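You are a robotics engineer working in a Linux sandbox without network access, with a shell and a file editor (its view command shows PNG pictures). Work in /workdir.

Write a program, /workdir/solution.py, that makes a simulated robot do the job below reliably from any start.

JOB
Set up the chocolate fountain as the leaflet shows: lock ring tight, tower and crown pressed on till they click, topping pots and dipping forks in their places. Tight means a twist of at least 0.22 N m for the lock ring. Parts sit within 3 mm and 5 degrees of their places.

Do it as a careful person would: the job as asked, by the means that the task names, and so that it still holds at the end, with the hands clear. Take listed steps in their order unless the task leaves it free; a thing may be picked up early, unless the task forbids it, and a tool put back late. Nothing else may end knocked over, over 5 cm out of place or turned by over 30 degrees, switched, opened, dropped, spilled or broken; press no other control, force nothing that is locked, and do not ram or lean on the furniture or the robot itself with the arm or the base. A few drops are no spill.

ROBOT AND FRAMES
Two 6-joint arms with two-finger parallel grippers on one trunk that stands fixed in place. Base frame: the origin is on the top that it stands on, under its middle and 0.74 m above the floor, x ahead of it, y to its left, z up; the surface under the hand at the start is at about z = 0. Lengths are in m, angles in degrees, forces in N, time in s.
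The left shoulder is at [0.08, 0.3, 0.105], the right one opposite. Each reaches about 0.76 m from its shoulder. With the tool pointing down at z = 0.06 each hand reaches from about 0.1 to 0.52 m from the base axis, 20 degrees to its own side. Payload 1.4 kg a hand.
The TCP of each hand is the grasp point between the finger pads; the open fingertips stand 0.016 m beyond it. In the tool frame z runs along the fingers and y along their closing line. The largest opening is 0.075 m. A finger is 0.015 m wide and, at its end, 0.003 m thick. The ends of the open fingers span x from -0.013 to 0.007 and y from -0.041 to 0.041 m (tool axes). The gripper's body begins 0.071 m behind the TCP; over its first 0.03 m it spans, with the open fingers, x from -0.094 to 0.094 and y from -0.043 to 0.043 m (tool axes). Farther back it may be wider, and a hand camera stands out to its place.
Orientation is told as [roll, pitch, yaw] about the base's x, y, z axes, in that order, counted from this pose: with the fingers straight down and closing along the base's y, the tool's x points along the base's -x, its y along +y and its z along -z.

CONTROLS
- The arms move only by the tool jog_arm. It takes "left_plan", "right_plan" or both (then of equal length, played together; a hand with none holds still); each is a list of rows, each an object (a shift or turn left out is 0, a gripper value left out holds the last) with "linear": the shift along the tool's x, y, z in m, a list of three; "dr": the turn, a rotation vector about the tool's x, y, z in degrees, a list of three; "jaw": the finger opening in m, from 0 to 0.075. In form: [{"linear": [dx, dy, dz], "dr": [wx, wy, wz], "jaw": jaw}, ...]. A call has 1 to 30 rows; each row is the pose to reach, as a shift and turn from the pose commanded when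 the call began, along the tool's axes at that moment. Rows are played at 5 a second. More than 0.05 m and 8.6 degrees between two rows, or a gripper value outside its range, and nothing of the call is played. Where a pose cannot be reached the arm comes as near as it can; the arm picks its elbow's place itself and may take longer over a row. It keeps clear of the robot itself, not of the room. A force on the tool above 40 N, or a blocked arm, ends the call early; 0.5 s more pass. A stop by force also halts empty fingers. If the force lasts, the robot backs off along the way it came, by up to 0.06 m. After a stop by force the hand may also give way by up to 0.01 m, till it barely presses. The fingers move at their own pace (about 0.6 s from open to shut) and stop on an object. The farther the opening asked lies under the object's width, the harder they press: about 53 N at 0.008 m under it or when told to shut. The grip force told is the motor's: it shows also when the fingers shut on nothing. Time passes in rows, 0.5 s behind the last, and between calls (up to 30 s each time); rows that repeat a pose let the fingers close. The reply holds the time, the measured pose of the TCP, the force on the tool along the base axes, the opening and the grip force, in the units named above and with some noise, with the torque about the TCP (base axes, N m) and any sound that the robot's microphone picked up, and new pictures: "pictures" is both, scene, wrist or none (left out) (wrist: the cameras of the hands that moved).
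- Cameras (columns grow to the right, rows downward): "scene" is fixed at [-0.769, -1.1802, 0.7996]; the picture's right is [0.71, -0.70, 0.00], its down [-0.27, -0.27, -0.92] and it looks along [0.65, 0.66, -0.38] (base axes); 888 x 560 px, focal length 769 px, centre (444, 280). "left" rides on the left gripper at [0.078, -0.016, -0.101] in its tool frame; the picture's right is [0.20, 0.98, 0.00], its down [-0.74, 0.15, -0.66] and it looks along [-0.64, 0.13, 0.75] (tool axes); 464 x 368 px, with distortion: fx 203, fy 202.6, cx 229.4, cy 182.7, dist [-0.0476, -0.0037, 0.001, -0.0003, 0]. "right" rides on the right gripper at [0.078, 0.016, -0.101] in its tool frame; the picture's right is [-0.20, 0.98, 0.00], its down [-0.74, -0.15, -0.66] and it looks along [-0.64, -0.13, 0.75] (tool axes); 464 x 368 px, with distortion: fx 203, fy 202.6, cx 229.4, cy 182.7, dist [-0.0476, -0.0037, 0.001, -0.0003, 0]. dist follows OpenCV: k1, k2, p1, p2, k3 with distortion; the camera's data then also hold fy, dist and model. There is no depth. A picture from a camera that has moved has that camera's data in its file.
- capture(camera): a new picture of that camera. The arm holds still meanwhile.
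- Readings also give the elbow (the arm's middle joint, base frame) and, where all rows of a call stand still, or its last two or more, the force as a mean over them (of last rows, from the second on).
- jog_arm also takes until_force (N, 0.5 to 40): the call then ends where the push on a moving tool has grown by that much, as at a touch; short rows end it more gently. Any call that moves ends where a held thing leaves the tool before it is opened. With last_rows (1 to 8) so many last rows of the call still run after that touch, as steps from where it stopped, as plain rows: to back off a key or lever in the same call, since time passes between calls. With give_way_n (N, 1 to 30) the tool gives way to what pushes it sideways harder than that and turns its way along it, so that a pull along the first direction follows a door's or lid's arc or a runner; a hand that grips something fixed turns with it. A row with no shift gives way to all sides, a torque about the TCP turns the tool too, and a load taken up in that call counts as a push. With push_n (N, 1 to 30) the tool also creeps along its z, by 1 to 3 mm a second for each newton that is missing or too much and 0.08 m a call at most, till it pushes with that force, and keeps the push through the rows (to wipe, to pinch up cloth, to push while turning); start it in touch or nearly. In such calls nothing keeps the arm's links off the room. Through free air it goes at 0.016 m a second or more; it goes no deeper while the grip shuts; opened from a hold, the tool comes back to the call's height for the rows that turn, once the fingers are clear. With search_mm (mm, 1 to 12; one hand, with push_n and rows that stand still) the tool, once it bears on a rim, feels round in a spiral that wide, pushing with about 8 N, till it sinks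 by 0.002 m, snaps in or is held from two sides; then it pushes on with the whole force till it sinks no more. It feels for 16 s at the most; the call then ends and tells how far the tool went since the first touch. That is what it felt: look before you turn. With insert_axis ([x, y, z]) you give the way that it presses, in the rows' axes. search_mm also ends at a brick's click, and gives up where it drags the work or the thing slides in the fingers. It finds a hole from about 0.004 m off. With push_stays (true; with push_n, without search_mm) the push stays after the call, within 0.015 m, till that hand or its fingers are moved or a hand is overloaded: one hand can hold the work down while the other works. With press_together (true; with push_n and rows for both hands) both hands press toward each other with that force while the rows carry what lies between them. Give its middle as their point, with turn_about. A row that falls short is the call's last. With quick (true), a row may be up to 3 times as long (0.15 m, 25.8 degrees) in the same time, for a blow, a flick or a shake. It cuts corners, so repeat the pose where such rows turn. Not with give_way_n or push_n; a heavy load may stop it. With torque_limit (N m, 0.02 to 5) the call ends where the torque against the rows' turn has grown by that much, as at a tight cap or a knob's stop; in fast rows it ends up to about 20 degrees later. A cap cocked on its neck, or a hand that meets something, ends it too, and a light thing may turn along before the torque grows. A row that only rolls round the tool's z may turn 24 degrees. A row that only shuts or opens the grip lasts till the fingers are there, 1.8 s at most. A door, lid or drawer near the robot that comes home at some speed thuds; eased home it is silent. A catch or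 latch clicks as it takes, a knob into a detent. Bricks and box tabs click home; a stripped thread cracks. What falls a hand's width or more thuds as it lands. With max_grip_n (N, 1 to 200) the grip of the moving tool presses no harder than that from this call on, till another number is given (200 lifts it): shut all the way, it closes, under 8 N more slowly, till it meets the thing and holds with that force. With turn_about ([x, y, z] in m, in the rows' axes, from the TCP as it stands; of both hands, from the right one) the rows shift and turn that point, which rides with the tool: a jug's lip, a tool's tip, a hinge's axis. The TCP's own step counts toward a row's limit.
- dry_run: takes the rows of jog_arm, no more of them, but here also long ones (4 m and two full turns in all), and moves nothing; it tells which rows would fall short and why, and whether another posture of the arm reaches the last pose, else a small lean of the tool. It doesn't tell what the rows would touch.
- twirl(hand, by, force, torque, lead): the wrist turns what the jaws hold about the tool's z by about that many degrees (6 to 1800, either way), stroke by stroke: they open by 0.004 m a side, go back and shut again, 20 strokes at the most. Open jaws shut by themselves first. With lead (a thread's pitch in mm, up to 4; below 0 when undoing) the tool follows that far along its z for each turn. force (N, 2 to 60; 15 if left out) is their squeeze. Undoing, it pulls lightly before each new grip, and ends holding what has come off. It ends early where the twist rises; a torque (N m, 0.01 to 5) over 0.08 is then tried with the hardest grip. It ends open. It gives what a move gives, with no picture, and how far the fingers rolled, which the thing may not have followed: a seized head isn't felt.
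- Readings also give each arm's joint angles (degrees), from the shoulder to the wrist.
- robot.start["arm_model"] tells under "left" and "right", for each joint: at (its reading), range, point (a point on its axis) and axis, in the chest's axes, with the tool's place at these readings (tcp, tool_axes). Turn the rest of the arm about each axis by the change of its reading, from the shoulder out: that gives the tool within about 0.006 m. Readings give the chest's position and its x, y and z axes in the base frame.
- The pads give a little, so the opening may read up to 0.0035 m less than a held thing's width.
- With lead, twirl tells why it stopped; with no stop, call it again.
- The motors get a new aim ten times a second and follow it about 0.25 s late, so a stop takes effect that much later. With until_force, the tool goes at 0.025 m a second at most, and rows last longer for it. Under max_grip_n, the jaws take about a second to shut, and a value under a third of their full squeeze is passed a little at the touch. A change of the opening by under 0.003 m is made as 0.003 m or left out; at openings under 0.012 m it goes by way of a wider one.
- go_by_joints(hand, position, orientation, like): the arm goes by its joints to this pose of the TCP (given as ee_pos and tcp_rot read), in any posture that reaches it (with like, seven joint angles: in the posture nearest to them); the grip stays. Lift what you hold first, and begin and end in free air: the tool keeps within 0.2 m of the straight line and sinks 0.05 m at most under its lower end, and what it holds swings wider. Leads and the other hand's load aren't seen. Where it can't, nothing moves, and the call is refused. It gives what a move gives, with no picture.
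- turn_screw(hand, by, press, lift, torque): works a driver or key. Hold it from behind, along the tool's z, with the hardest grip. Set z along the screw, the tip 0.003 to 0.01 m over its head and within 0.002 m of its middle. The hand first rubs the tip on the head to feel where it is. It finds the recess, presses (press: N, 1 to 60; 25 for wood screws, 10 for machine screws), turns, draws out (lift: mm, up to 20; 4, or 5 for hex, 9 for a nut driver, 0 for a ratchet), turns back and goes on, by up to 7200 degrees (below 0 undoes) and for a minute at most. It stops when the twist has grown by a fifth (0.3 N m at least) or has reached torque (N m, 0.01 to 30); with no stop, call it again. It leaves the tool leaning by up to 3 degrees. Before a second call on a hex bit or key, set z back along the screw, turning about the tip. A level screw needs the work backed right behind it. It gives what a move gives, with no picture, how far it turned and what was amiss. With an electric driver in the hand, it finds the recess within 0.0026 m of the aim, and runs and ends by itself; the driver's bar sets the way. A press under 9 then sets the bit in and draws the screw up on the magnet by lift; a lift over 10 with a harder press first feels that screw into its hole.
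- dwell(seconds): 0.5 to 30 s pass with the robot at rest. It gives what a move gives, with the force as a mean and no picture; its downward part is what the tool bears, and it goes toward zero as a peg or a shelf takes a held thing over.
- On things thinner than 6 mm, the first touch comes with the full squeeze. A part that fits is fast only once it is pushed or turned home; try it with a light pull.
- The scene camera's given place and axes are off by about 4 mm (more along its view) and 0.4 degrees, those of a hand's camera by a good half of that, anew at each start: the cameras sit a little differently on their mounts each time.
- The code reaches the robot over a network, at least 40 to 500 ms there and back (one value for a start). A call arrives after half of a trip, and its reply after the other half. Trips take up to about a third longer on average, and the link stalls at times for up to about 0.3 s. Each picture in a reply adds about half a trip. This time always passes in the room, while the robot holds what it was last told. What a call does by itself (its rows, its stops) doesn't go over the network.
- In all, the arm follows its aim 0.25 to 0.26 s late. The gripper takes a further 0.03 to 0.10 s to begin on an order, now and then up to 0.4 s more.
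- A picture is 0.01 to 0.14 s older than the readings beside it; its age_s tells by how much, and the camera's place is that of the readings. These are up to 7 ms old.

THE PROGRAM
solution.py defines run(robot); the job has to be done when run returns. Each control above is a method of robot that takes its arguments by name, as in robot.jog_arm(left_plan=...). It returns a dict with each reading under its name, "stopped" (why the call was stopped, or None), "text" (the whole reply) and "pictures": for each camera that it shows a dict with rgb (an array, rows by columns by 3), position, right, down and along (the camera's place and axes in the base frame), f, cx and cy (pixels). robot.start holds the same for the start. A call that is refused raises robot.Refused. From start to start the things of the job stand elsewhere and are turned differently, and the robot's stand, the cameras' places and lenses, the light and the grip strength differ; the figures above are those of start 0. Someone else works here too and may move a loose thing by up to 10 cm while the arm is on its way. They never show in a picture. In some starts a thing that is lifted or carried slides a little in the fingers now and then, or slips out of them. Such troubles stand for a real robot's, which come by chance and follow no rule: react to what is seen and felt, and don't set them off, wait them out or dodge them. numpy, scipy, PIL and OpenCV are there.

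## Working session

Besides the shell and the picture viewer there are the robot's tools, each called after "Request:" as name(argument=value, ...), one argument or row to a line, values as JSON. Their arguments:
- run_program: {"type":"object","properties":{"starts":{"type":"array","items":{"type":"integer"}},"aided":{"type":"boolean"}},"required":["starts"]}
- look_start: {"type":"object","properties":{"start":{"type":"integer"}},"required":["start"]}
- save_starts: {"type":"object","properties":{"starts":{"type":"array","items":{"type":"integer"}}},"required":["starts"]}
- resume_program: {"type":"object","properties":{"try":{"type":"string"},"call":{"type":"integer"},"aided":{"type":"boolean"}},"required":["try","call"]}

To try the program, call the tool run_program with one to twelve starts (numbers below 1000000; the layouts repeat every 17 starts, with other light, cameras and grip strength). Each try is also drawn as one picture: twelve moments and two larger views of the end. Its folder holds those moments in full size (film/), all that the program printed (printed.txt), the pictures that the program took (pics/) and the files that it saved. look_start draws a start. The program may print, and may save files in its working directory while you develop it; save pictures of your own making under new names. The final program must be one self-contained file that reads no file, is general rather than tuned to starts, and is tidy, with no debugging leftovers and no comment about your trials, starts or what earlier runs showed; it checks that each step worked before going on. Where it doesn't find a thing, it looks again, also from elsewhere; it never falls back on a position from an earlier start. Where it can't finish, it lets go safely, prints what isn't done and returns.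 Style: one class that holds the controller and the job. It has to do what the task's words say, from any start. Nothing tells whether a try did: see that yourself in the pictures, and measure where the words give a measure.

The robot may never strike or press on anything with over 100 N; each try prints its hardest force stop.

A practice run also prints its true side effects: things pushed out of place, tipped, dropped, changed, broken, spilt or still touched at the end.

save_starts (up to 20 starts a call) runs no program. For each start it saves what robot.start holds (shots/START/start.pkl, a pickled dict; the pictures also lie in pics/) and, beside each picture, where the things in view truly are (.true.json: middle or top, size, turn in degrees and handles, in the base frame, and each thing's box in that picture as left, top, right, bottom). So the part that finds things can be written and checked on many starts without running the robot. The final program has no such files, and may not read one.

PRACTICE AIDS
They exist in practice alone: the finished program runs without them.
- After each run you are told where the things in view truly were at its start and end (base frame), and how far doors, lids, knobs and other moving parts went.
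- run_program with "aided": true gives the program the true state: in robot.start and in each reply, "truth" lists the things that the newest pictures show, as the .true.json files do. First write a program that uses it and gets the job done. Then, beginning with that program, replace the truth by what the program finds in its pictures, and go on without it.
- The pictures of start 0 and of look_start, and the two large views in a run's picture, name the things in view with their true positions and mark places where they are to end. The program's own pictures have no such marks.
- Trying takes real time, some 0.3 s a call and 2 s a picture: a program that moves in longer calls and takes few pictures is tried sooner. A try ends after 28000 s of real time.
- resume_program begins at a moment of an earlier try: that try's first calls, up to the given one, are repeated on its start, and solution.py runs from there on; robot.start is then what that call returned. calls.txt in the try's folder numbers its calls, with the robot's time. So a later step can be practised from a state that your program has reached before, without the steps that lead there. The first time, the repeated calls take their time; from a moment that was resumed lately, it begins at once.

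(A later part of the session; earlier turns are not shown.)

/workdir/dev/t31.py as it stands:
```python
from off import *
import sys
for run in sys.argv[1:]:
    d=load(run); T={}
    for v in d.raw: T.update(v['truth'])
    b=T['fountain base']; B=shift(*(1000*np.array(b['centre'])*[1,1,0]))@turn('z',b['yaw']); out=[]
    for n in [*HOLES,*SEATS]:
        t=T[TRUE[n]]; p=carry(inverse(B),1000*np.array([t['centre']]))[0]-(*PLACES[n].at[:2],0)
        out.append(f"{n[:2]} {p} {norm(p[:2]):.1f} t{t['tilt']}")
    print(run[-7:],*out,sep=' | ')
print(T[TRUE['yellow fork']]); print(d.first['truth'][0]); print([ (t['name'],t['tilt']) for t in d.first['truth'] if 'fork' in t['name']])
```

```bash
cd /workdir; for s in 59 65 54 61; do echo == $s; sed 's/  */ /g; s/\[ /[/g' runs/034_start$s/dev.txt | grep -E "WALL|PROP|REST|END|BASE|CRASH|FORGET|ENOUGH" | sed 's/\[[-0-9.]*, [-0-9.]*, [-0-9.]*\]//; s/\] \[[-0-9. ]*\] lean [0-9.]* true/ true/; s/ \[[-0-9. ]*\] lean [0-9.]* true/ true/' | cut -d' ' -f2- | cut -c1-130; done; cd dev; python3 t31.py 034_start{59,65,54,61} | sed 's/  */ /g' | head -4
```

```text
== 59
PROP tip [0.3 -0.6 -0.4] mid [-1.5 -2. ] lean 2.4
REST tip [1. -0. -0.2] mid [-1.2 -1.6] lean 3.0 true [38 -123 74] 3
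WALL 0 tip [-2.2 -1.1 4.7] mid [-1.4 -1.2] lean 0.8  true [-1 -123 79] 1
WALL 180 tip [0.6 2.4 5.7] mid [1.5 2.4] lean 1.0  true [1 -125 80] 1
WALL 90 tip [-0.8 0.4 5.8] mid [0.1 -0.1] lean 1.1  true [0 -125 80] 1
WALL 270 tip [-0.9 0.6 4.9] mid [-1.1 1.1] lean 0.6  true [1 -124 79] 2
PROP tip [-0.9 0. -0.6] mid [-1.5 -2.1] lean 2.4
REST tip [1.5 1.1 0.1] mid [-2.2 -2. ] lean 5.2 true [-2 -122 73] 5
PROP tip [0. 0.5 -0.3] mid [-0.6 -2.1] lean 2.9
REST tip [0.8 0.6 -0.8] mid [0.2 -1.5] lean 2.3 true [-42 -125 74] 3
END white pot tip [1.2 0.1 -2.2] mid [1.5 0.2] lean 1.1 true [33 122 34] 0
END pink pot tip [0.2 -0.8 -1.7] mid [-0.1 -0.6] lean 1.1 true [-35 123 34] 0
END yellow fork tip [-0. -0.4 -0.1] mid [-1.7 -2.1] lean 2.6 true [38 -123 74] 3
END teal fork tip [1.1 -0.6 -0.6] mid [-2.5 -3. ] lean 4.7 true [-2 -122 73] 5
END red fork tip [0.7 -0.4 -0.6] mid [-0.3 -2.8] lean 2.9 true [-42 -125 74] 3
FORGET pink pot true [-35 123 34] 0
SEARCH BASE pink pot True [59, 55 true [-35 123 34] 0
FORGET red fork true [-42 -125 74] 3
SEARCH BASE red fork True [49, 51 true [-42 -125 74] 3
== 65
PROP tip [-0. 0.3 0.3] mid [-0.6 -2.1] lean 2.7
REST tip [0.7 0.7 0.2] mid [-2. -1.8] lean 4.0 true [10 -128 73] 4
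WALL 0 tip [-1. -1. 5.5] mid [-0.5 -1.8] lean 1.0  true [-29 -121 79] 1
WALL 180 tip [0.1 1.1 5.7] mid [0.6 1. ] lean 0.5  true [-26 -123 79] 1
WALL 90 tip [-0. -1.4 6.1] mid [1. -1.8] lean 1.2  true [-29 -123 80] 0
WALL 270 tip [-1.4 -3.7 4.6] mid [-1.8 -1.8] lean 2.1  true [-28 -120 78] 2
PROP tip [-1.8 -0.7 -0.1] mid [-2. -3.5] lean 3.1
REST tip [-1.3 0.6 -0.1] mid [-2.2 -3.5] lean 4.6 true [-30 -119 73] 5
PROP tip [0.9 -0. -0.1] mid [0.5 -2.4] lean 2.7
REST tip [0.5 0. -0.1] mid [0.2 -2.2] lean 2.4 true [-69 -113 74] 3
END white pot tip [0.3 -0. -1. ] mid [0.4 0. ] lean 0.4 true [59 112 34] 0
END pink pot tip [0.4 -0.7 -1. ] mid [0.5 -0.7] lean 0.2 true [-7 127 34] 0
END yellow fork tip [2.2 1.2 -1. ] mid [-2.5 -3.1] lean 7.0 true [9 -127 73] 7
END teal fork tip [1.1 0.8 -0.6] mid [-1.1 -3.2] lean 5.1 true [-30 -119 73] 5
END red fork tip [0.8 0.1 -0.4] mid [0.5 -2.5] lean 2.8 true [-69 -113 74] 3
FORGET pink pot true [-7 127 34] 0
SEARCH BASE pink pot True [46, 45 true [-7 127 34] 0
FORGET red fork true [-69 -113 74] 3
SEARCH BASE red fork True [59, 61 true [-69 -113 74] 3
== 54
PROP tip [0.5 0.1 -0.8] mid [1.1 2.5] lean 2.7
REST tip [0.6 -0. -0.6] mid [0.7 2.4] lean 2.7 true [-37 127 74] 2
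FORGET teal fork true [259 -242 65] 10
SEARCH BASE teal fork False [9, 0, 10, 0, 17, 18, 8, 18, 14, 18, 14, 16, 13, 17, 3, 13, 12] 
FORGET red fork true [236 -324 65] 9
PROP tip [-0.5 -0.4 0.6] mid [0.3 2. ] lean 2.7
REST tip [-1.2 -0.4 0. ] mid [2.2 1.9] lean 4.5 true [43 126 74] 4
CRASH Traceback (most recent call last):
== 61
PROP tip [0.3 0.2 0.5] mid [-2. 1.5] lean 2.9
REST tip [0.7 0.1 -0. ] mid [-2.2 1.4] lean 3.4 true [128 20 74] 4
WALL 0 tip [-0.6 1.3 8.5] mid [-1. 1.3] lean 0.4  true [122 -20 82] 0
WALL 180 tip [3. -1.6 7.6] mid [2.9 -1.7] lean 0.2  true [124 -22 82] 0
WALL 90 tip [-0.5 -0.1 8.9] mid [-0.9 -0.5] lean 0.6  true [122 -21 83] 1
WALL 270 tip [0.1 0.8 9.4] mid [0.4 1.2] lean 0.5  true [123 -20 83] 0
PROP tip [0.1 0.1 0. ] mid [-1.8 1.8] lean 2.7
REST tip [0.5 -0.3 -0.4] mid [-2.1 1.9] lean 3.7 true [121 -19 74] 4
FORGET red fork true [119 -135 107] 47
SEARCH BASE red fork False [3, 0, 1, 0, 5, 3, 2, 1, -1, 6, 8, 6, 3, 6, 4, 3, 2] 
CRASH Traceback (most recent call last):
start59 | ye [-2.4 -2. 74. ] 3.1 t3 | te [-3.4 -2. 73. ] 3.9 t5 | re [-0.4 -2. 74. ] 2.0 t3 | wh [ 2.3 -1.5 34. ] 2.7 t0 | pi [ 1.3 -0.5 34. ] 1.4 t0
start65 | ye [-3.7 -2.7 73. ] 4.5 t7 | te [-2.7 -2.5 73. ] 3.7 t5 | re [ 0.2 -1.8 74. ] 1.8 t3 | wh [ 1.9 -2.2 34. ] 2.9 t0 | pi [ 2.1 -0.9 34. ] 2.3 t0
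start54 | ye [ 0.2 1.4 74. ] 1.4 t2 | te [-345.3 -264.8 66. ] 435.2 t2 | re [ 2. 1.4 74. ] 2.5 t4 | wh [ 3. 0.3 34. ] 3.0 t0 | pi [ 2.4 1.2 34. ] 2.7 t0
start61 | ye [-2.8 1.9 74. ] 3.4 t4 | te [-2.9 2.3 74. ] 3.7 t4 | re [ 15.2 -72.3 107. ] 73.9 t47 | wh [ 1.7 -1.3 34. ] 2.1 t0 | pi [ 1.5 -0.4 34. ] 1.5 t0
```

```bash
cd /workdir; ls; ls runs | tail -20; wc -l src/*; tail -30 runs/034_start54/dev.txt; echo ------; tail -30 runs/034_start61/dev.txt
```

```text
dev
pics
runs
shots
solution.py
src
start0
v
031_start35
031_start43
031_start49
032_start35
033_start54
033_start55
033_start56
033_start57
033_start58
033_start59
033_start61
033_start62
033_start63
033_start64
033_start65
033_start67
034_start54
034_start59
034_start61
034_start65
   47 src/a_head.py
   49 src/b_shapes.py
  156 src/c_math.py
  222 src/d_init.py
  259 src/e_vision.py
  235 src/f_motion.py
  241 src/g_find.py
   85 src/h_plan.py
  340 src/i_handle.py
   60 src/j_job.py
    4 src/z_run.py
 1698 total
[384] gap 10.8 12 [-0.8  0.3  0.2 -0.1 -0.1 -0. ]
[389] post left -0.8 [-34.4 -14.5 127.3  66.7  37.2 -39. ]
[396] align 1.4 0.0 0.7 [ 44.6 123.  109.9] lean 0.7 true [ 44 123 111] 0
[401] align 1.2 -1.9 0.3 [ 44.2 123.4 108. ] lean 0.3 true [ 43 124 109] 0
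[406] align 1.2 1.9 0.3 [ 44.3 123.9 111.8] lean 0.3 true [ 43 124 113] 1
[409] sink 26 [ 1.7 21.2  0.6] [1.0, 0.8, 0.8] [ 44.8 122.5  94.1] lean 0.6 true [ 44 122  95] 0
[412] prop [0.5 0.6 2.7] [0.3, -0.2, 1.4] [ 43.3 124.   73.4] lean 2.7 true [ 43 124  74] 2
[412] PROP tip [-0.5 -0.4  0.6] mid [0.3 2. ] lean 2.7
[416] released [0.85, 0.85]
[418] REST tip [-1.2 -0.4  0. ] mid [2.2 1.9] lean 4.5 [ 43.5 125.9  72.8] lean 4.5 true [ 43 126  74] 4
[418] INSTALL red fork True [ 45.3 123.6  72.9] lean 0.0 true [ 43 126  74] 4
[418] CK red fork t=840 wall 1449 cpu 217 rss 271 free 3424
[420] CRASH Traceback (most recent call last):
  File "solution.py", line 1792, in go
    try: s.work(); s.check('end')
         ~~~~~~^^
  File "solution.py", line 1815, in work
    for n in [*SEATS, *HOLES]: s.unsettle(n, (2, 2, 0.3, 3, 3, 0))
                               ~~~~~~~~~~^^^^^^^^^^^^^^^^^^^^^^^^^
  File "solution.py", line 671, in unsettle
    frame = self.pose(self.bearer[name]) @ shift(0, 0, 10) if self.bearer[name] in SIDE else shift(*self.middle(name))
                                                                                                    ~~~~~~~~~~~^^^^^^
  File "solution.py", line 659, in middle
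    return carry(self.pose(name), self.model[name].middle[None])[0]
                 ~~~~~~~~~^^^^^^
  File "solution.py", line 655, in pose
    pose = self.anchor[name] @ twist(state[..., self.slot[name]])
           ~~~~~~~~~~~^^^^^^
KeyError: 'teal fork'

------
[227] INSTALL teal fork True [123.6 -21.1  72.9] lean 0.0 true [121 -19  74] 4
[227] CK teal fork t=395 wall 979 cpu 199 rss 266 free 2852
[227] fetch red fork False ('right', 18, 45, 12)
[230]   r red fork: NO 0.09 n117 s3 [ 189.3 -390.9   65.3] lean 1.1 true [ 119 -135  107] 47
[230]   r red fork: NO 0.10 n115 s6 [ 189.3 -390.9   65.3] lean 1.1 true [ 119 -135  107] 47
[231] FORGET red fork [ 189.3 -390.9   65.3] lean 1.1 true [ 119 -135  107] 47
[245] SEARCH red fork 0/0 0s WRONG [0.41, -0.116, 0.107]
[297] SEARCH red fork 0/18 7s WRONG [0.41, -0.116, 0.107]
[349] SEARCH red fork 0/19 4s WRONG [0.41, -0.116, 0.107]
[357] SEARCH BASE red fork False [3, 0, 1, 0, 5, 3, 2, 1, -1, 6, 8, 6, 3, 6, 4, 3, 2] 
[357] INSTALL red fork False 
[357] CK red fork t=692 wall 1291 cpu 233 rss 266 free 3214
[358] CRASH Traceback (most recent call last):
  File "solution.py", line 1792, in go
    try: s.work(); s.check('end')
         ~~~~~~^^
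  File "solution.py", line 1815, in work
    for n in [*SEATS, *HOLES]: s.unsettle(n, (2, 2, 0.3, 3, 3, 0))
                               ~~~~~~~~~~^^^^^^^^^^^^^^^^^^^^^^^^^
  File "solution.py", line 671, in unsettle
    frame = self.pose(self.bearer[name]) @ shift(0, 0, 10) if self.bearer[name] in SIDE else shift(*self.middle(name))
                                                                                                    ~~~~~~~~~~~^^^^^^
  File "solution.py", line 659, in middle
    return carry(self.pose(name), self.model[name].middle[None])[0]
                 ~~~~~~~~~^^^^^^
  File "solution.py", line 655, in pose
    pose = self.anchor[name] @ twist(state[..., self.slot[name]])
           ~~~~~~~~~~~^^^^^^
KeyError: 'red fork'
```

```bash
cd /workdir; cat src/a_head* src/b_shapes* src/c_math* src/d_init*
```

```text
"""Sets up the chocolate fountain in the leaflet's order.

Lengths are in mm, angles in degrees and poses are 4 x 4 matrices. Every thing
has a shape model whose edges are fitted to the hand cameras' pictures. One
Kalman filter turns these fits into the things' poses and the arms' errors.
"""
from itertools import chain
from types import SimpleNamespace

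import cv2
import numpy as np
from scipy.sparse.csgraph import dijkstra
from scipy.spatial.transform import Rotation

SIDE = {'left': 1, 'right': -1}
OTHER = {'left': 'right', 'right': 'left'}
UPPER_ARM, FOREARM, ELBOW_BEND, WRIST = 264.0, 252.24, 13.76, 74.0
TCP = (44.0, 0.0, 166.4)
JOINT_LOW = np.array([-148, -88, 26, -88, 2, -118])
JOINT_HIGH = np.array([173, 118, 175, 88, 178, 118])
GIVE = np.array([0.75, 0.78, 0.75, 2, 4, 6])  # degrees per N m
MAST = ((50, 0, 0), (-120, 0, 550))
OPEN = 75.0
BOARD = 8.0
BOARD_HALF = (170, 430)
PEG = (65, -135, 0)  # where the auger stands on the board
FAR = 75
EASY = 11
LIFT = 45.0
PITCH = 2.0
TIGHT = 0.5
PARKED = np.array([-15, -35, 85, 70, 90, 0.0])

# An arm's errors in the filter: joint offsets, sag of four joints per N m, the
# foot's pose, the camera's pose, and what is left over at the present posture.
OFFSETS, SAG, FOOT, MOUNT, REST = (slice(0, 6), slice(6, 10), slice(10, 16),
                                   slice(16, 22), slice(22, 28))
ARM_MEAN = np.r_[np.zeros(6), 0.05, 0.1, 0.35, 1.0, np.zeros(18)]
ARM_SPREAD = np.r_[0.7, 1, 1, 3, 3, 3, 0.06, 0.12, 0.3, 0.5, 6, 4, 3, 0.5, 0.7, 0.3,
                   2, 2, 2, 0.3, 0.3, 0.3, 0.6, 0.6, 0.6, 0.15, 0.15, 0.15]
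SCALE_SPREAD = 0.6  # per cent, of how large a thing looks

# A finger in slices along the tool's z: z, least x, thickness.
FINGER = ((16, -7, 3), (8, -13, 4.5), (0, -20, 6), (-10, -31, 8.5), (-20, -42, 12),
          (-33, -60, 17), (-45, -100, 22), (-58, -100, 25), (-70, -48, 25))
FINGER_EDGE = 6.0

# Round bodies are closed (radius, height) outlines: up the outside, down the inside.
HOUSING = [(0, 9), (67.6, 9), (60.2, 64.9), (56.4, 69.2), (7.06, 69.2), (7.06, 87), (2.9, 87),
           (2.9, 100), (0.8, 103), (0, 103)]
SEAT = [(29, 9), (29, 15.8), (25.9, 15.8), (25.9, 9)]
HOLE = [(11.3, 44.6), (11.3, 44.9), (5.7, 44.9), (5.7, 44.6)]
BASIN = [(8.7, 0), (59, 0), (65.6, 2), (70.3, 5.8), (73.3, 11.3), (77.8, 28.8), (81.6, 29.6), (81.6, 30),
         (76.3, 30), (71, 11.5), (68.5, 7), (64.5, 4.2), (59, 3.2), (8.7, 3.2)]
RING = [(8.5, 0), (23.5, 0), (23.5, 13), (12.6, 13), (13.1, 17), (11.6, 22), (8.5, 22)]
AUGER = [(0, 0), (6.3, 0), (6.3, 13.5), (4.5, 13.5), (4.5, 106), (6.3, 106), (6.3, 121), (4, 124), (0, 124)]
TOWER = [(14.2, 0), (23, 0), (23, 34.8), (20.5, 34.8), (20.5, 64.9), (18, 64.9), (18, 94.8), (15.5, 94.8),
         (15.5, 120), (13.2, 120)]
LARGE = [(58, 0), (57.2, 5.5), (53.8, 10), (48.3, 13.9), (39, 17.1), (23.7, 18.8), (23.7, 29),
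         (20.9, 29), (20.9, 17)]
MEDIUM = [(47, 0), (46, 5.8), (43.6, 9.3), (39.6, 12.5), (33, 15.5), (21.1, 16.7), (21.1, 27),
          (18.4, 27), (18.4, 15)]
SMALL = [(36, 0), (35.3, 5.4), (33.7, 8.4), (30.3, 11.7), (26.1, 13.2), (18.6, 14.5), (18.6, 25),
         (15.9, 25), (15.9, 13)]
CROWN = [(16.2, 0), (18.6, 0), (18.6, 11.5), (25, 20.8), (24.7, 21), (16.4, 11.4), (12.1, 11.4),
         (12.1, 8), (16.2, 8)]
POT = [(0, 0), (22.9, 0), (23.5, 32), (21.3, 32), (21.3, 24.5), (0, 24.5)]
FORK = [(0, 0), (1.6, 0), (1.6, 64), (3.8, 64), (5.9, 69.7), (6, 101.7), (3.9, 105), (0, 105)]

SEATS = {'white pot': (-124.3, 34.5), 'pink pot': (-124.3, -34.5)}
HOLES = {'yellow fork': (125.4, 40), 'teal fork': (125.4, 0), 'red fork': (125.4, -40)}
SOUGHT = ['basin', 'auger', 'large tier', 'medium tier', 'small tier', 'lock ring', 'pink pot', *HOLES,
          'tower', 'crown', 'white pot']
STACKED = ['large tier', 'medium tier', 'small tier', 'crown']
# Things that can lie on their sides: the lean of the axis, and the height of its middle.
LYING = {'tower': (94.8, 20.9), 'auger': (90, 12.2), **dict.fromkeys(HOLES, (86.4, 4.9))}
SHAPES = {
    'base': dict(outline=HOUSING, colour='pink',
                 extras=[(SEAT, at) for at in SEATS.values()] + [(HOLE, at) for at in HOLES.values()],
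                 boxes=[((-160, -72, 0), (160, 72, 9), 20), ((108.4, -58, 9), (142.4, 58, 44.6), 0)]),
    'basin': dict(outline=BASIN, colour='pale'),
    'lock ring': dict(outline=RING, colour='dark'),
    'auger': dict(outline=AUGER, colour='pale', helix=(12.05, 15, 106, 17.6)),
    'tower': dict(outline=TOWER, colour='pale'),
    'large tier': dict(outline=LARGE, colour='pale'),
    'medium tier': dict(outline=MEDIUM, colour='pale'),
    'small tier': dict(outline=SMALL, colour='pale'),
    'crown': dict(outline=CROWN, colour='pale'),
    'white pot': dict(outline=POT, colour='pale'),
    'pink pot': dict(outline=POT, colour='pink'),
    'yellow fork': dict(outline=FORK, colour='yellow'),
    'teal fork': dict(outline=FORK, colour='teal'),
    'red fork': dict(outline=FORK, colour='red'),
}


def twist(v):
    """Poses from rows of a shift and a rotation vector."""
    v = np.asarray(v, float)
    pose = shift(v[..., 0], v[..., 1], v[..., 2])
    turns = Rotation.from_rotvec(v[..., 3:].reshape(-1, 3), degrees=True)
    pose[..., :3, :3] = turns.as_matrix().reshape(v.shape[:-1] + (3, 3))
    return pose


def untwist(pose):
    turns = Rotation.from_matrix(pose[..., :3, :3].reshape(-1, 3, 3)).as_rotvec(degrees=True)
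    return np.concatenate([pose[..., :3, 3], turns.reshape(pose.shape[:-2] + (3,))], -1)


def shift(x, y, z):
    pose = np.tile(np.eye(4), np.broadcast(x, y, z).shape + (1, 1))
    pose[..., 0, 3], pose[..., 1, 3], pose[..., 2, 3] = x, y, z
    return pose


def turn(axis, angle):
    i, j = {'x': (1, 2), 'y': (2, 0), 'z': (0, 1)}[axis]
    pose = np.tile(np.eye(4), np.shape(angle) + (1, 1))
    pose[..., i, i] = pose[..., j, j] = cos(angle)
    pose[..., j, i], pose[..., i, j] = sin(angle), -sin(angle)
    return pose


def inverse(pose):
    back = pose.copy()
    back[..., :3, :3] = np.swapaxes(pose[..., :3, :3], -1, -2)
    back[..., :3, 3] = -np.einsum('...ji,...j->...i', pose[..., :3, :3], pose[..., :3, 3])
    return back


def carry(pose, points):
    """Rows of points, moved by one pose or by each of many."""
    return points @ np.swapaxes(pose[..., :3, :3], -1, -2) + pose[..., None, :3, 3]


def lean(pose):
    """The angle between a pose's z and the vertical."""
    return np.degrees(np.arccos(np.clip(pose[..., 2, 2], -1, 1)))


def sin(angle):
    return np.sin(np.radians(angle))


def cos(angle):
    return np.cos(np.radians(angle))


def atan(y, x):
    return np.degrees(np.arctan2(y, x))


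def norm(v):
    return np.sqrt(np.einsum('...i,...i', v, v))


def to_segment(points, a, b):
    a, along = np.asarray(a, float), np.subtract(b, a)
    share = np.clip((points - a) @ along / (along @ along), 0, 1)
    return norm(points - a - share[..., None] * along)



def up(height, pose):
    return shift(0, 0, height) @ pose


def nudge(pose, by):
    """Poses shifted along the room's axes and turned about them."""
    origin = shift(pose[..., 0, 3], pose[..., 1, 3], pose[..., 2, 3])
    return origin @ twist(by) @ inverse(origin) @ pose


def respin(pose, like):
    """A pose turned about its own z to come nearest to another."""
    between = inverse(pose) @ like
    return pose @ turn('z', atan(between[..., 1, 0] - between[..., 0, 1], between[..., 0, 0] + between[..., 1, 1]))


def weave(table, pivot=0.0):
    """The poses over its place and the pushes, row by row, of a thing that tilts about a point on its axis."""
    aside, height, tilt, push = (np.interp(np.arange(table[0][-1] + 1), table[0], row) for row in table[1:])
    return shift(aside, 0, height + pivot) @ turn('y', tilt) @ shift(0, 0, -pivot), push


def pinch(height, tilt, depth=10):
    """A tool's pose in a round thing's frame: its axis passes the fingers `depth` beyond the TCP.

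    A positive tilt lowers the camera's side.
    """
    return shift(0, 0, height) @ turn('y', 180 - tilt) @ shift(0, 0, -depth)


def grips(width, opening, poses):
    return [SimpleNamespace(width=width, opening=opening, pose=pose, cost=cost) for pose, cost in poses]


# The ways to take each thing, with what speaks against each.
PRESSING = {
    'tower': grips(31, 56, [(pinch(105, tilt), tilt / 20) for tilt in (25, 35, 45)]),
    'crown': grips(49, 70, [(pinch(18, tilt, 6), abs(tilt - 25) / 10) for tilt in (15, 25, 35)]),
}
GRIPS = {
    'basin': grips(6, 32, [(shift(0, 76.5 * side, 24) @ turn('x', -15 * side) @ pinch(0, tilt, 4), tilt / 10)
                           for side in (-1, 1) for tilt in (0, 15, 30)]),
    'lock ring': grips(46.8, 68, [(pinch(8.5, 0), 0), (pinch(10, 15), 4)]),
    'auger': grips(12.8, 36, [(pinch(116, tilt), abs(tilt - 30) / 10) for tilt in (20, 30, 40, 50)])
    + grips(12.8, 36, [(pinch(114, tilt, 9), 4) for tilt in (-40, -25, 60, 70, 80)]),
    'tower': PRESSING['tower']
    + [grip for height, width in ((20, 46), (50, 41), (80, 36), (107, 31))
       for grip in grips(width, width + 22, [(pinch(height, tilt, 6), abs(tilt - 45) / 15 + abs(height - 75) / 20)
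                                             for tilt in (-110, -95, -75, -60, 55, 65, 75, 85, 95, 110, 125)])],
    'large tier': grips(47.2, 68, [(pinch(27, tilt), abs(tilt - 40) / 10) for tilt in (0, 20, 30, 40, 50)]),
    'medium tier': grips(42.2, 64, [(pinch(25, tilt), abs(tilt - 30) / 10) for tilt in (0, 20, 30, 40)]),
    'small tier': grips(37.4, 60, [(pinch(23, tilt), abs(tilt - 30) / 10) for tilt in (0, 20, 30, 40)]),
    'crown': PRESSING['crown'] + grips(49, 70, [(pinch(18, 0, 6), 3)]),
    **dict.fromkeys(SEATS, grips(47, 66, [(pinch(23, tilt, 8), abs(tilt) / 15) for tilt in (-15, 0, 15, 30, 40)])),
    **dict.fromkeys(HOLES, grips(12, 30, [(pinch(88, tilt, 6), abs(tilt) / 15) for tilt in (-20, 0, 15, 30, 45, 60)])
                    + grips(12, 30, [(pinch(82, tilt, 12), 6) for tilt in (-60, 65, 80)])),
}


def berth(at, clear, gates, end=0):
    """Where a thing goes, and heights above that: where it's free to go sideways, where it's
    lined up just over each narrow part, and where it's let go."""
    return SimpleNamespace(at=at, clear=clear, gates=gates, end=end)


# The places on the base, in the leaflet's order. A tier slides its last way by itself.
PLACES = {
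    'basin': berth((0, 0, 70), 43, (21,)),
    'lock ring': berth((0, 0, 73), 40, (18,), 6),
    'auger': berth((0, 0, 88), 25, (19,)),
    'tower': berth((0, 0, 87), 133, (111, 12)),
    'large tier': berth((0, 0, 105), 116, (64, 33), 33),
    'medium tier': berth((0, 0, 137), 84, (59, 33), 33),
    'small tier': berth((0, 0, 169), 52, (31,), 20),
    'crown': berth((0, 0, 199.3), 22, (12,)),
    **{name: berth((*at, 10), 20, (11, 2), 2) for name, at in SEATS.items()},
    **{name: berth((*at, 12.4), 46, (37,)) for name, at in HOLES.items()},
}
# Where to try a narrow part: how far aside, and at what angle to the camera's line of sight.
TRIALS = [(0, 0), (1.6, 0), (1.6, 180), (1.6, 90), (1.6, 270), (3.2, 0), (3.2, 180),
          (2.8, 55), (2.8, 235), (2.8, 125), (2.8, 305)]
# Ways into a narrow part: at some rows, the shift aside, the height, the tilt to that side and the push.
HOOKING = ((0, 1, 4, 11, 14, 21, 24), (2.5, 2.5, 2.5, -4, -4, -1, 0), (31, 31, 24.5, 23.5, 22, 19, 19),
           (14, 14, 14, 14, 14, 0, 0), (0, 0, 0, 0, 1.5, 2.5, 2.5))
PROPPING = ((0, 7, 11, 14, 16), (0, 0, 2, 2, 2), (26, 7, 5, 0, 0), (0, 0, 2.5, 2.5, 2.5), (0, 0, 0, 1, 1))
MOUTH = 13.0  # how far up in the small tier its bore begins


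class Fountain:
    """The controller and the job."""

    def __init__(self, robot):
        self.robot = robot
        self.reading = dict(robot.start)
        self.random = np.random.default_rng(0)
        self.model = {name: self.build(**shape) for name, shape in SHAPES.items()}
        self.aim = {hand: self.read_pose(hand) for hand in SIDE}
        self.mount = {hand: inverse(self.aim[hand]) @ self.told_camera(robot.start['pictures'][hand])
                      for hand in SIDE}
        self.jaw = dict.fromkeys(SIDE, OPEN)
        self.lag = {hand: np.zeros(6) for hand in SIDE}
        self.give = {hand: np.zeros(6) for hand in SIDE}
        self.anchor, self.bearer, self.last_seen, self.hold = {}, {}, {}, {}
        self.board, self.board_doubt, self.floor = np.array([345.0, 30, 0]), 50.0, 135.0
        self.wood = dict.fromkeys(SIDE, np.float32([0.21, -0.32]))
        self.sounds, self.detour, self.witness, self.taken_from = '', False, None, None
        self.slot, size = {}, 0
        for name in [*SIDE, *SHAPES]:
            count = len(ARM_MEAN) if name in SIDE else 6
            self.slot[name], size = np.arange(size, size + count), size + count
        self.scale = {name: size + index for index, name in enumerate(SHAPES)}
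        self.state = np.zeros(size + len(SHAPES))
        self.spread = np.diag(np.r_[np.zeros(size + 1), np.full(len(SHAPES) - 1, SCALE_SPREAD ** 2)])
        self.posture = {hand: self.joints(hand) for hand in SIDE}
        for hand in SIDE:
            self.state[self.slot[hand]] = ARM_MEAN
            self.reset(self.slot[hand], np.diag(ARM_SPREAD ** 2))

    # ---- Kinematics ----

    def read_pose(self, hand):
        """The tool's pose as the motors tell it."""
        roll, pitch, yaw = self.reading[hand + '_tcp_rot']
        place = 1000 * np.array(self.reading[hand + '_ee_pos'])
        return shift(*place) @ turn('z', yaw) @ turn('y', pitch) @ turn('x', roll) @ turn('y', 180)

    def opening(self, hand):
        return 1000 * self.reading[hand + '_finger_gap']

    def joints(self, hand):
        return self.told_joints(hand, self.read_pose(hand))

    @staticmethod
    def chain(hand, q, foot=np.eye(4)):
        """The frames of the shoulder, the elbow, the two wrist joints and the tool."""
        side = SIDE[hand]
        q = np.moveaxis(np.asarray(q, float), -1, 0)
        shoulder = shift(60, 300 * side, 105) @ foot @ turn('z', -side * q[0]) @ shift(20, 0, 0)
        elbow = shoulder @ turn('y', q[1]) @ shift(0, 0, UPPER_ARM)
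        wrist = elbow @ turn('y', q[2] - ELBOW_BEND) @ shift(0, 0, FOREARM)
        swivel = wrist @ turn('y', q[3] + ELBOW_BEND) @ shift(0, 0, WRIST)
        tool = swivel @ turn('x', side * (90 - q[4])) @ turn('z', -side * q[5]) @ shift(*TCP)
        return shoulder, elbow, wrist, swivel, tool

    @staticmethod
    def told_joints(hand, tool):
        """The joint angles at which the motors would tell these tool poses."""
        side = SIDE[hand]
        x, y, z = np.moveaxis((tool @ shift(*np.negative(TCP)))[..., :3, 3] - (60, 300 * side, 105), -1, 0)
        heading = atan(y, x)
        local = turn('z', -heading) @ tool
        pitch = atan(local[..., 0, 2], local[..., 2, 2]) % 360
        swivel = np.degrees(np.arcsin(np.clip(local[..., 1, 2], -1, 1)))
        out, up = np.hypot(x, y) - 20 - WRIST * sin(pitch), z - WRIST * cos(pitch)
        bend = (out ** 2 + up ** 2 - UPPER_ARM ** 2 - FOREARM ** 2) / (2 * UPPER_ARM * FOREARM)
        bend = np.degrees(np.arccos(np.clip(bend, -1, 1)))
        shoulder = atan(out, up) - atan(FOREARM * sin(bend), UPPER_ARM + FOREARM * cos(bend))
        elbow = bend + ELBOW_BEND
        return np.stack([-side * heading, shoulder, elbow, pitch - shoulder - elbow, 90 + side * swivel,
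                         -side * atan(local[..., 1, 0], local[..., 1, 1])], -1)

    def links(self, hand, q, state=None):
        """Where the arm's frames truly are at these readings."""
        errors = (self.state if state is None else state)[..., self.slot[hand]]
        q = np.asarray(q, float)
        pitch = q[..., 1:4].sum(-1)
        wrist = (0.98 + 0.6 * sin(q[..., 4])) * sin(pitch)
        elbow = wrist + 4.57 * sin(q[..., 1] + q[..., 2] - ELBOW_BEND)
        loads = np.stack([elbow + 7.9 * sin(q[..., 1]), elbow, wrist, 0.6 * cos(pitch) * -cos(q[..., 4])], -1)
        true = q + errors[..., OFFSETS]
        true[..., 1:5] += errors[..., SAG] * loads
        *frames, tool = self.chain(hand, true, twist(errors[..., FOOT]))
        return (*frames, tool @ twist(errors[..., REST]))

    def solve(self, hand, tool):
        """The readings at which the tool truly has these poses."""
        q = self.told_joints(hand, tool)
        for _ in range(3):
            q = self.told_joints(hand, self.chain(hand, q)[-1] @ inverse(self.links(hand, q)[-1]) @ tool)
        return q

    def joint_room(self, hand, q):
        """How far the joints are from their limits, both as read and truly, and the wrist from above the foot."""
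        offsets = self.state[self.slot[hand]][OFFSETS]
        room = np.minimum(q + np.minimum(offsets, 0) - JOINT_LOW, JOINT_HIGH - q - np.maximum(offsets, 0)).min(-1)
        out = sin(np.cumsum(q[..., 1:4], -1) - (0, ELBOW_BEND, 0)) @ (UPPER_ARM, FOREARM, WRIST)
        return np.minimum(room, out / 4)

    # ---- Shape models ----

    @staticmethod
    def build(outline, colour, extras=(), boxes=(), helix=None):
        """A thing's edges, its surfaces and its distance fields."""
        curves, normals, cones, sides, fields = [], [], [], [], []
        for body, (x, y) in [(outline, (0, 0)), *extras]:
            corners = np.array(body, float)
            steps = np.roll(corners, -1, 0) - corners
            ways = steps / norm(steps)[:, None]
            for (r, z), (dr, dz), way, before in zip(corners, steps, ways, np.roll(ways, 1, 0)):
                if r > 2:
                    around = np.linspace(0, 360, int(6.3 * r))
                    curves.append(np.c_[x + r * cos(around), y + r * sin(around), z + 0 * around])
                    faces = np.array([way, before if way @ before > cos(38) else -way])
                    normals.append(carry(turn('z', around[1:]), np.c_[faces[:, 1], (0, 0), -faces[:, 0]]))
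                if r + dr / 2 > 0:
                    cones.append((x, y, r, z, dr, dz or 0.01))
                if dz > 1.5:
                    shares = np.arange(1, np.hypot(dr, dz) - 0.5) / np.hypot(dr, dz)
                    sides += [(x, y, r + dr * s, z + dz * s, dr / dz) for s in shares]
            solid = np.zeros((2 * int(corners[:, 1].max() + 2 * FAR), 2 * int(corners[:, 0].max() + FAR)), np.uint8)
            cv2.fillPoly(solid, [np.int32(np.round(2 * (corners + (0, FAR))))], 1)
            if body is outline:
                z, r = np.argwhere(solid).T / 2 - [[FAR], [0]]
                picks = np.searchsorted(np.cumsum(r), np.linspace(0, r.sum(), 42)[1:-1])
                around = 137.5 * np.arange(40)
                spots = np.c_[r[picks] * cos(around), r[picks] * sin(around), z[picks]]
            if helix:
                solid[2 * (FAR + helix[1]):2 * (FAR + helix[2]), :int(2 * helix[0])] = 1
            fields.append(((x, y), cv2.distanceTransform(1 - solid, cv2.DIST_L2, 5) / 2 - 3.0 * solid))
        for (x0, y0, z0), (x1, y1, z1), trim in boxes:
            lines = [((x0 + trim, y, z1), (x1 - trim, y, z1)) for y in (y0, y1)]
            lines += [((x, y0 + trim, z1), (x, y1 - trim, z1)) for x in (x0, x1)]
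            lines += [((x, y, z0), (x, y, z1)) for x in (x0, x1) for y in (y0, y1) if not trim]
            curves += [np.linspace(a, b, int(norm(np.subtract(b, a)) / 2)) for a, b in lines]
        if helix:
            r, low, high, pitch = helix
            z = np.arange(low, high, pitch / 6.3 / r)
            curves.append(np.c_[r * cos(360 * z / pitch), r * sin(360 * z / pitch), z])
        points = np.vstack([(c[1:] + c[:-1]) / 2 for c in curves])
        tangents = np.vstack([np.diff(c, axis=0) for c in curves])
        normals = np.vstack(normals)
        normals = np.vstack([normals, np.zeros((len(points) - len(normals), 2, 3))])
        radius, height = np.max(outline, 0)
        middle = np.array([0, 0, height / 2])
        return SimpleNamespace(points=points, tangents=tangents / norm(tangents)[:, None], normals=normals,
                               cones=np.array(cones),
                               sides=np.array(sides), boxes=[box[:2] for box in boxes], fields=fields,
                               radius=radius, height=height, middle=middle,
                               extent=norm(points - middle).max() + 5, colour=colour, spots=spots,
                               helix=helix)

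    def gap(self, name, points):
        """The distance of points in a thing's frame from that thing, exact up to FAR."""
        model, gaps = self.model[name], []
        for (x, y), field in model.fields:
            row = np.clip(2 * (points[:, 2] + FAR) + 0.5, 0, field.shape[0] - 1)
            column = np.clip(2 * np.hypot(points[:, 0] - x, points[:, 1] - y) + 0.5, 0, field.shape[1] - 1)
            gaps.append(field[row.astype(int), column.astype(int)])
        gaps += [norm(points - np.clip(points, low, high)) for low, high in model.boxes]
        return np.min(gaps, 0)

    def hides(self, name, points, eye):
        """Which points the thing hides from the eye, all in the thing's frame."""
        model = self.model[name]
        length = norm(eye - points)
        ray = (eye - points) / length[:, None]
        x, y, r, z, dr, dz = model.cones.T
        px, py, pz = points[:, :1] - x, points[:, 1:2] - y, points[:, 2:] - z
        wide, widening = r + pz * dr / dz, ray[:, 2:] * dr / dz
        a = ray[:, :1] ** 2 + ray[:, 1:2] ** 2 - widening ** 2 + 1e-12
        b = px * ray[:, :1] + py * ray[:, 1:2] - wide * widening
        square = b * b - a * (px * px + py * py - wide * wide)
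        hidden = np.zeros(len(points), bool)
        for sign in (-1, 1):
            far = (sign * np.sqrt(np.maximum(square, 0)) - b) / a
            share = (pz + far * ray[:, 2:]) / dz
            hidden |= ((square > 0) & (far > 1.5) & (far < length[:, None]) & (share > 0) & (share < 1)).any(1)
        for low, high in model.boxes:
            one, other = (np.add(low, 0.4) - points) / (ray + 1e-9), (np.add(high, -0.4) - points) / (ray + 1e-9)
            enters, leaves = np.minimum(one, other).max(1), np.maximum(one, other).min(1)
            hidden |= (enters < leaves) & (leaves > 0) & (enters < length)
        if model.helix:
            r, low, high, pitch = model.helix
            path = points[:, None] + np.linspace(1.5, 45, 30)[:, None] * ray[:, None]
            phase = np.floor(path[..., 2] / pitch - np.unwrap(np.arctan2(path[..., 1], path[..., 0])) / (2 * np.pi))
            within = (norm(path[..., :2]) < r) & (path[..., 2] > low) & (path[..., 2] < high)
            hidden |= (within[:, 1:] & (np.diff(phase) != 0)).any(1)
        return hidden

    def edges(self, name, seen, camera=None):
        """Points and tangents of the edges that show when the thing is at `seen` before a camera.

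        Given the camera's pose, edges behind other things are left out too.
        """
        model = self.model[name]
        eye = inverse(seen)[:3, 3]
        stride = max(1, round(norm(eye - model.middle) / 160))
        x, y, r, z, slope = model.sides[::stride].T
        grazing = (r + slope * (eye[2] - z)) / (np.hypot(eye[0] - x, eye[1] - y) + 1e-9)
        facing = (model.normals[::stride] * (eye - model.points[::stride])[:, None]).sum(-1)
        rim = facing.prod(1) <= 0
        points, tangents = [model.points[::stride][rim]], [model.tangents[::stride][rim]]
        for sign in (-1, 1):
            at = atan(eye[1] - y, eye[0] - x) + sign * np.degrees(np.arccos(np.clip(grazing, -1, 1)))
            points.append(np.c_[x + r * cos(at), y + r * sin(at), z][abs(grazing) < 0.98])
            tangents.append(np.c_[slope * cos(at), slope * sin(at), np.ones(len(z))][abs(grazing) < 0.98])
        points, tangents = np.vstack(points), np.vstack(tangents)
        shows = np.flatnonzero(~self.hides(name, points, eye))
        local = carry(seen, points[shows])
        cells = np.floor(80 * local[:, :2] / np.maximum(local[:, 2:], 1)) @ (1, 100000)
        shows = shows[np.sort(np.unique(cells, return_index=True)[1])]
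        points, tangents = points[shows], tangents[shows]
        for other in self.anchor if camera is not None else ():
            into = inverse(self.pose(other)) @ camera
            near = to_segment(self.model[other].middle, into[:3, 3], carry(into @ seen, model.middle[None])[0])
            if other != name and near < model.extent + self.model[other].extent:
                shows = ~self.hides(other, carry(into @ seen, points), into[:3, 3])
                points, tangents = points[shows], tangents[shows]
        return points, tangents
```

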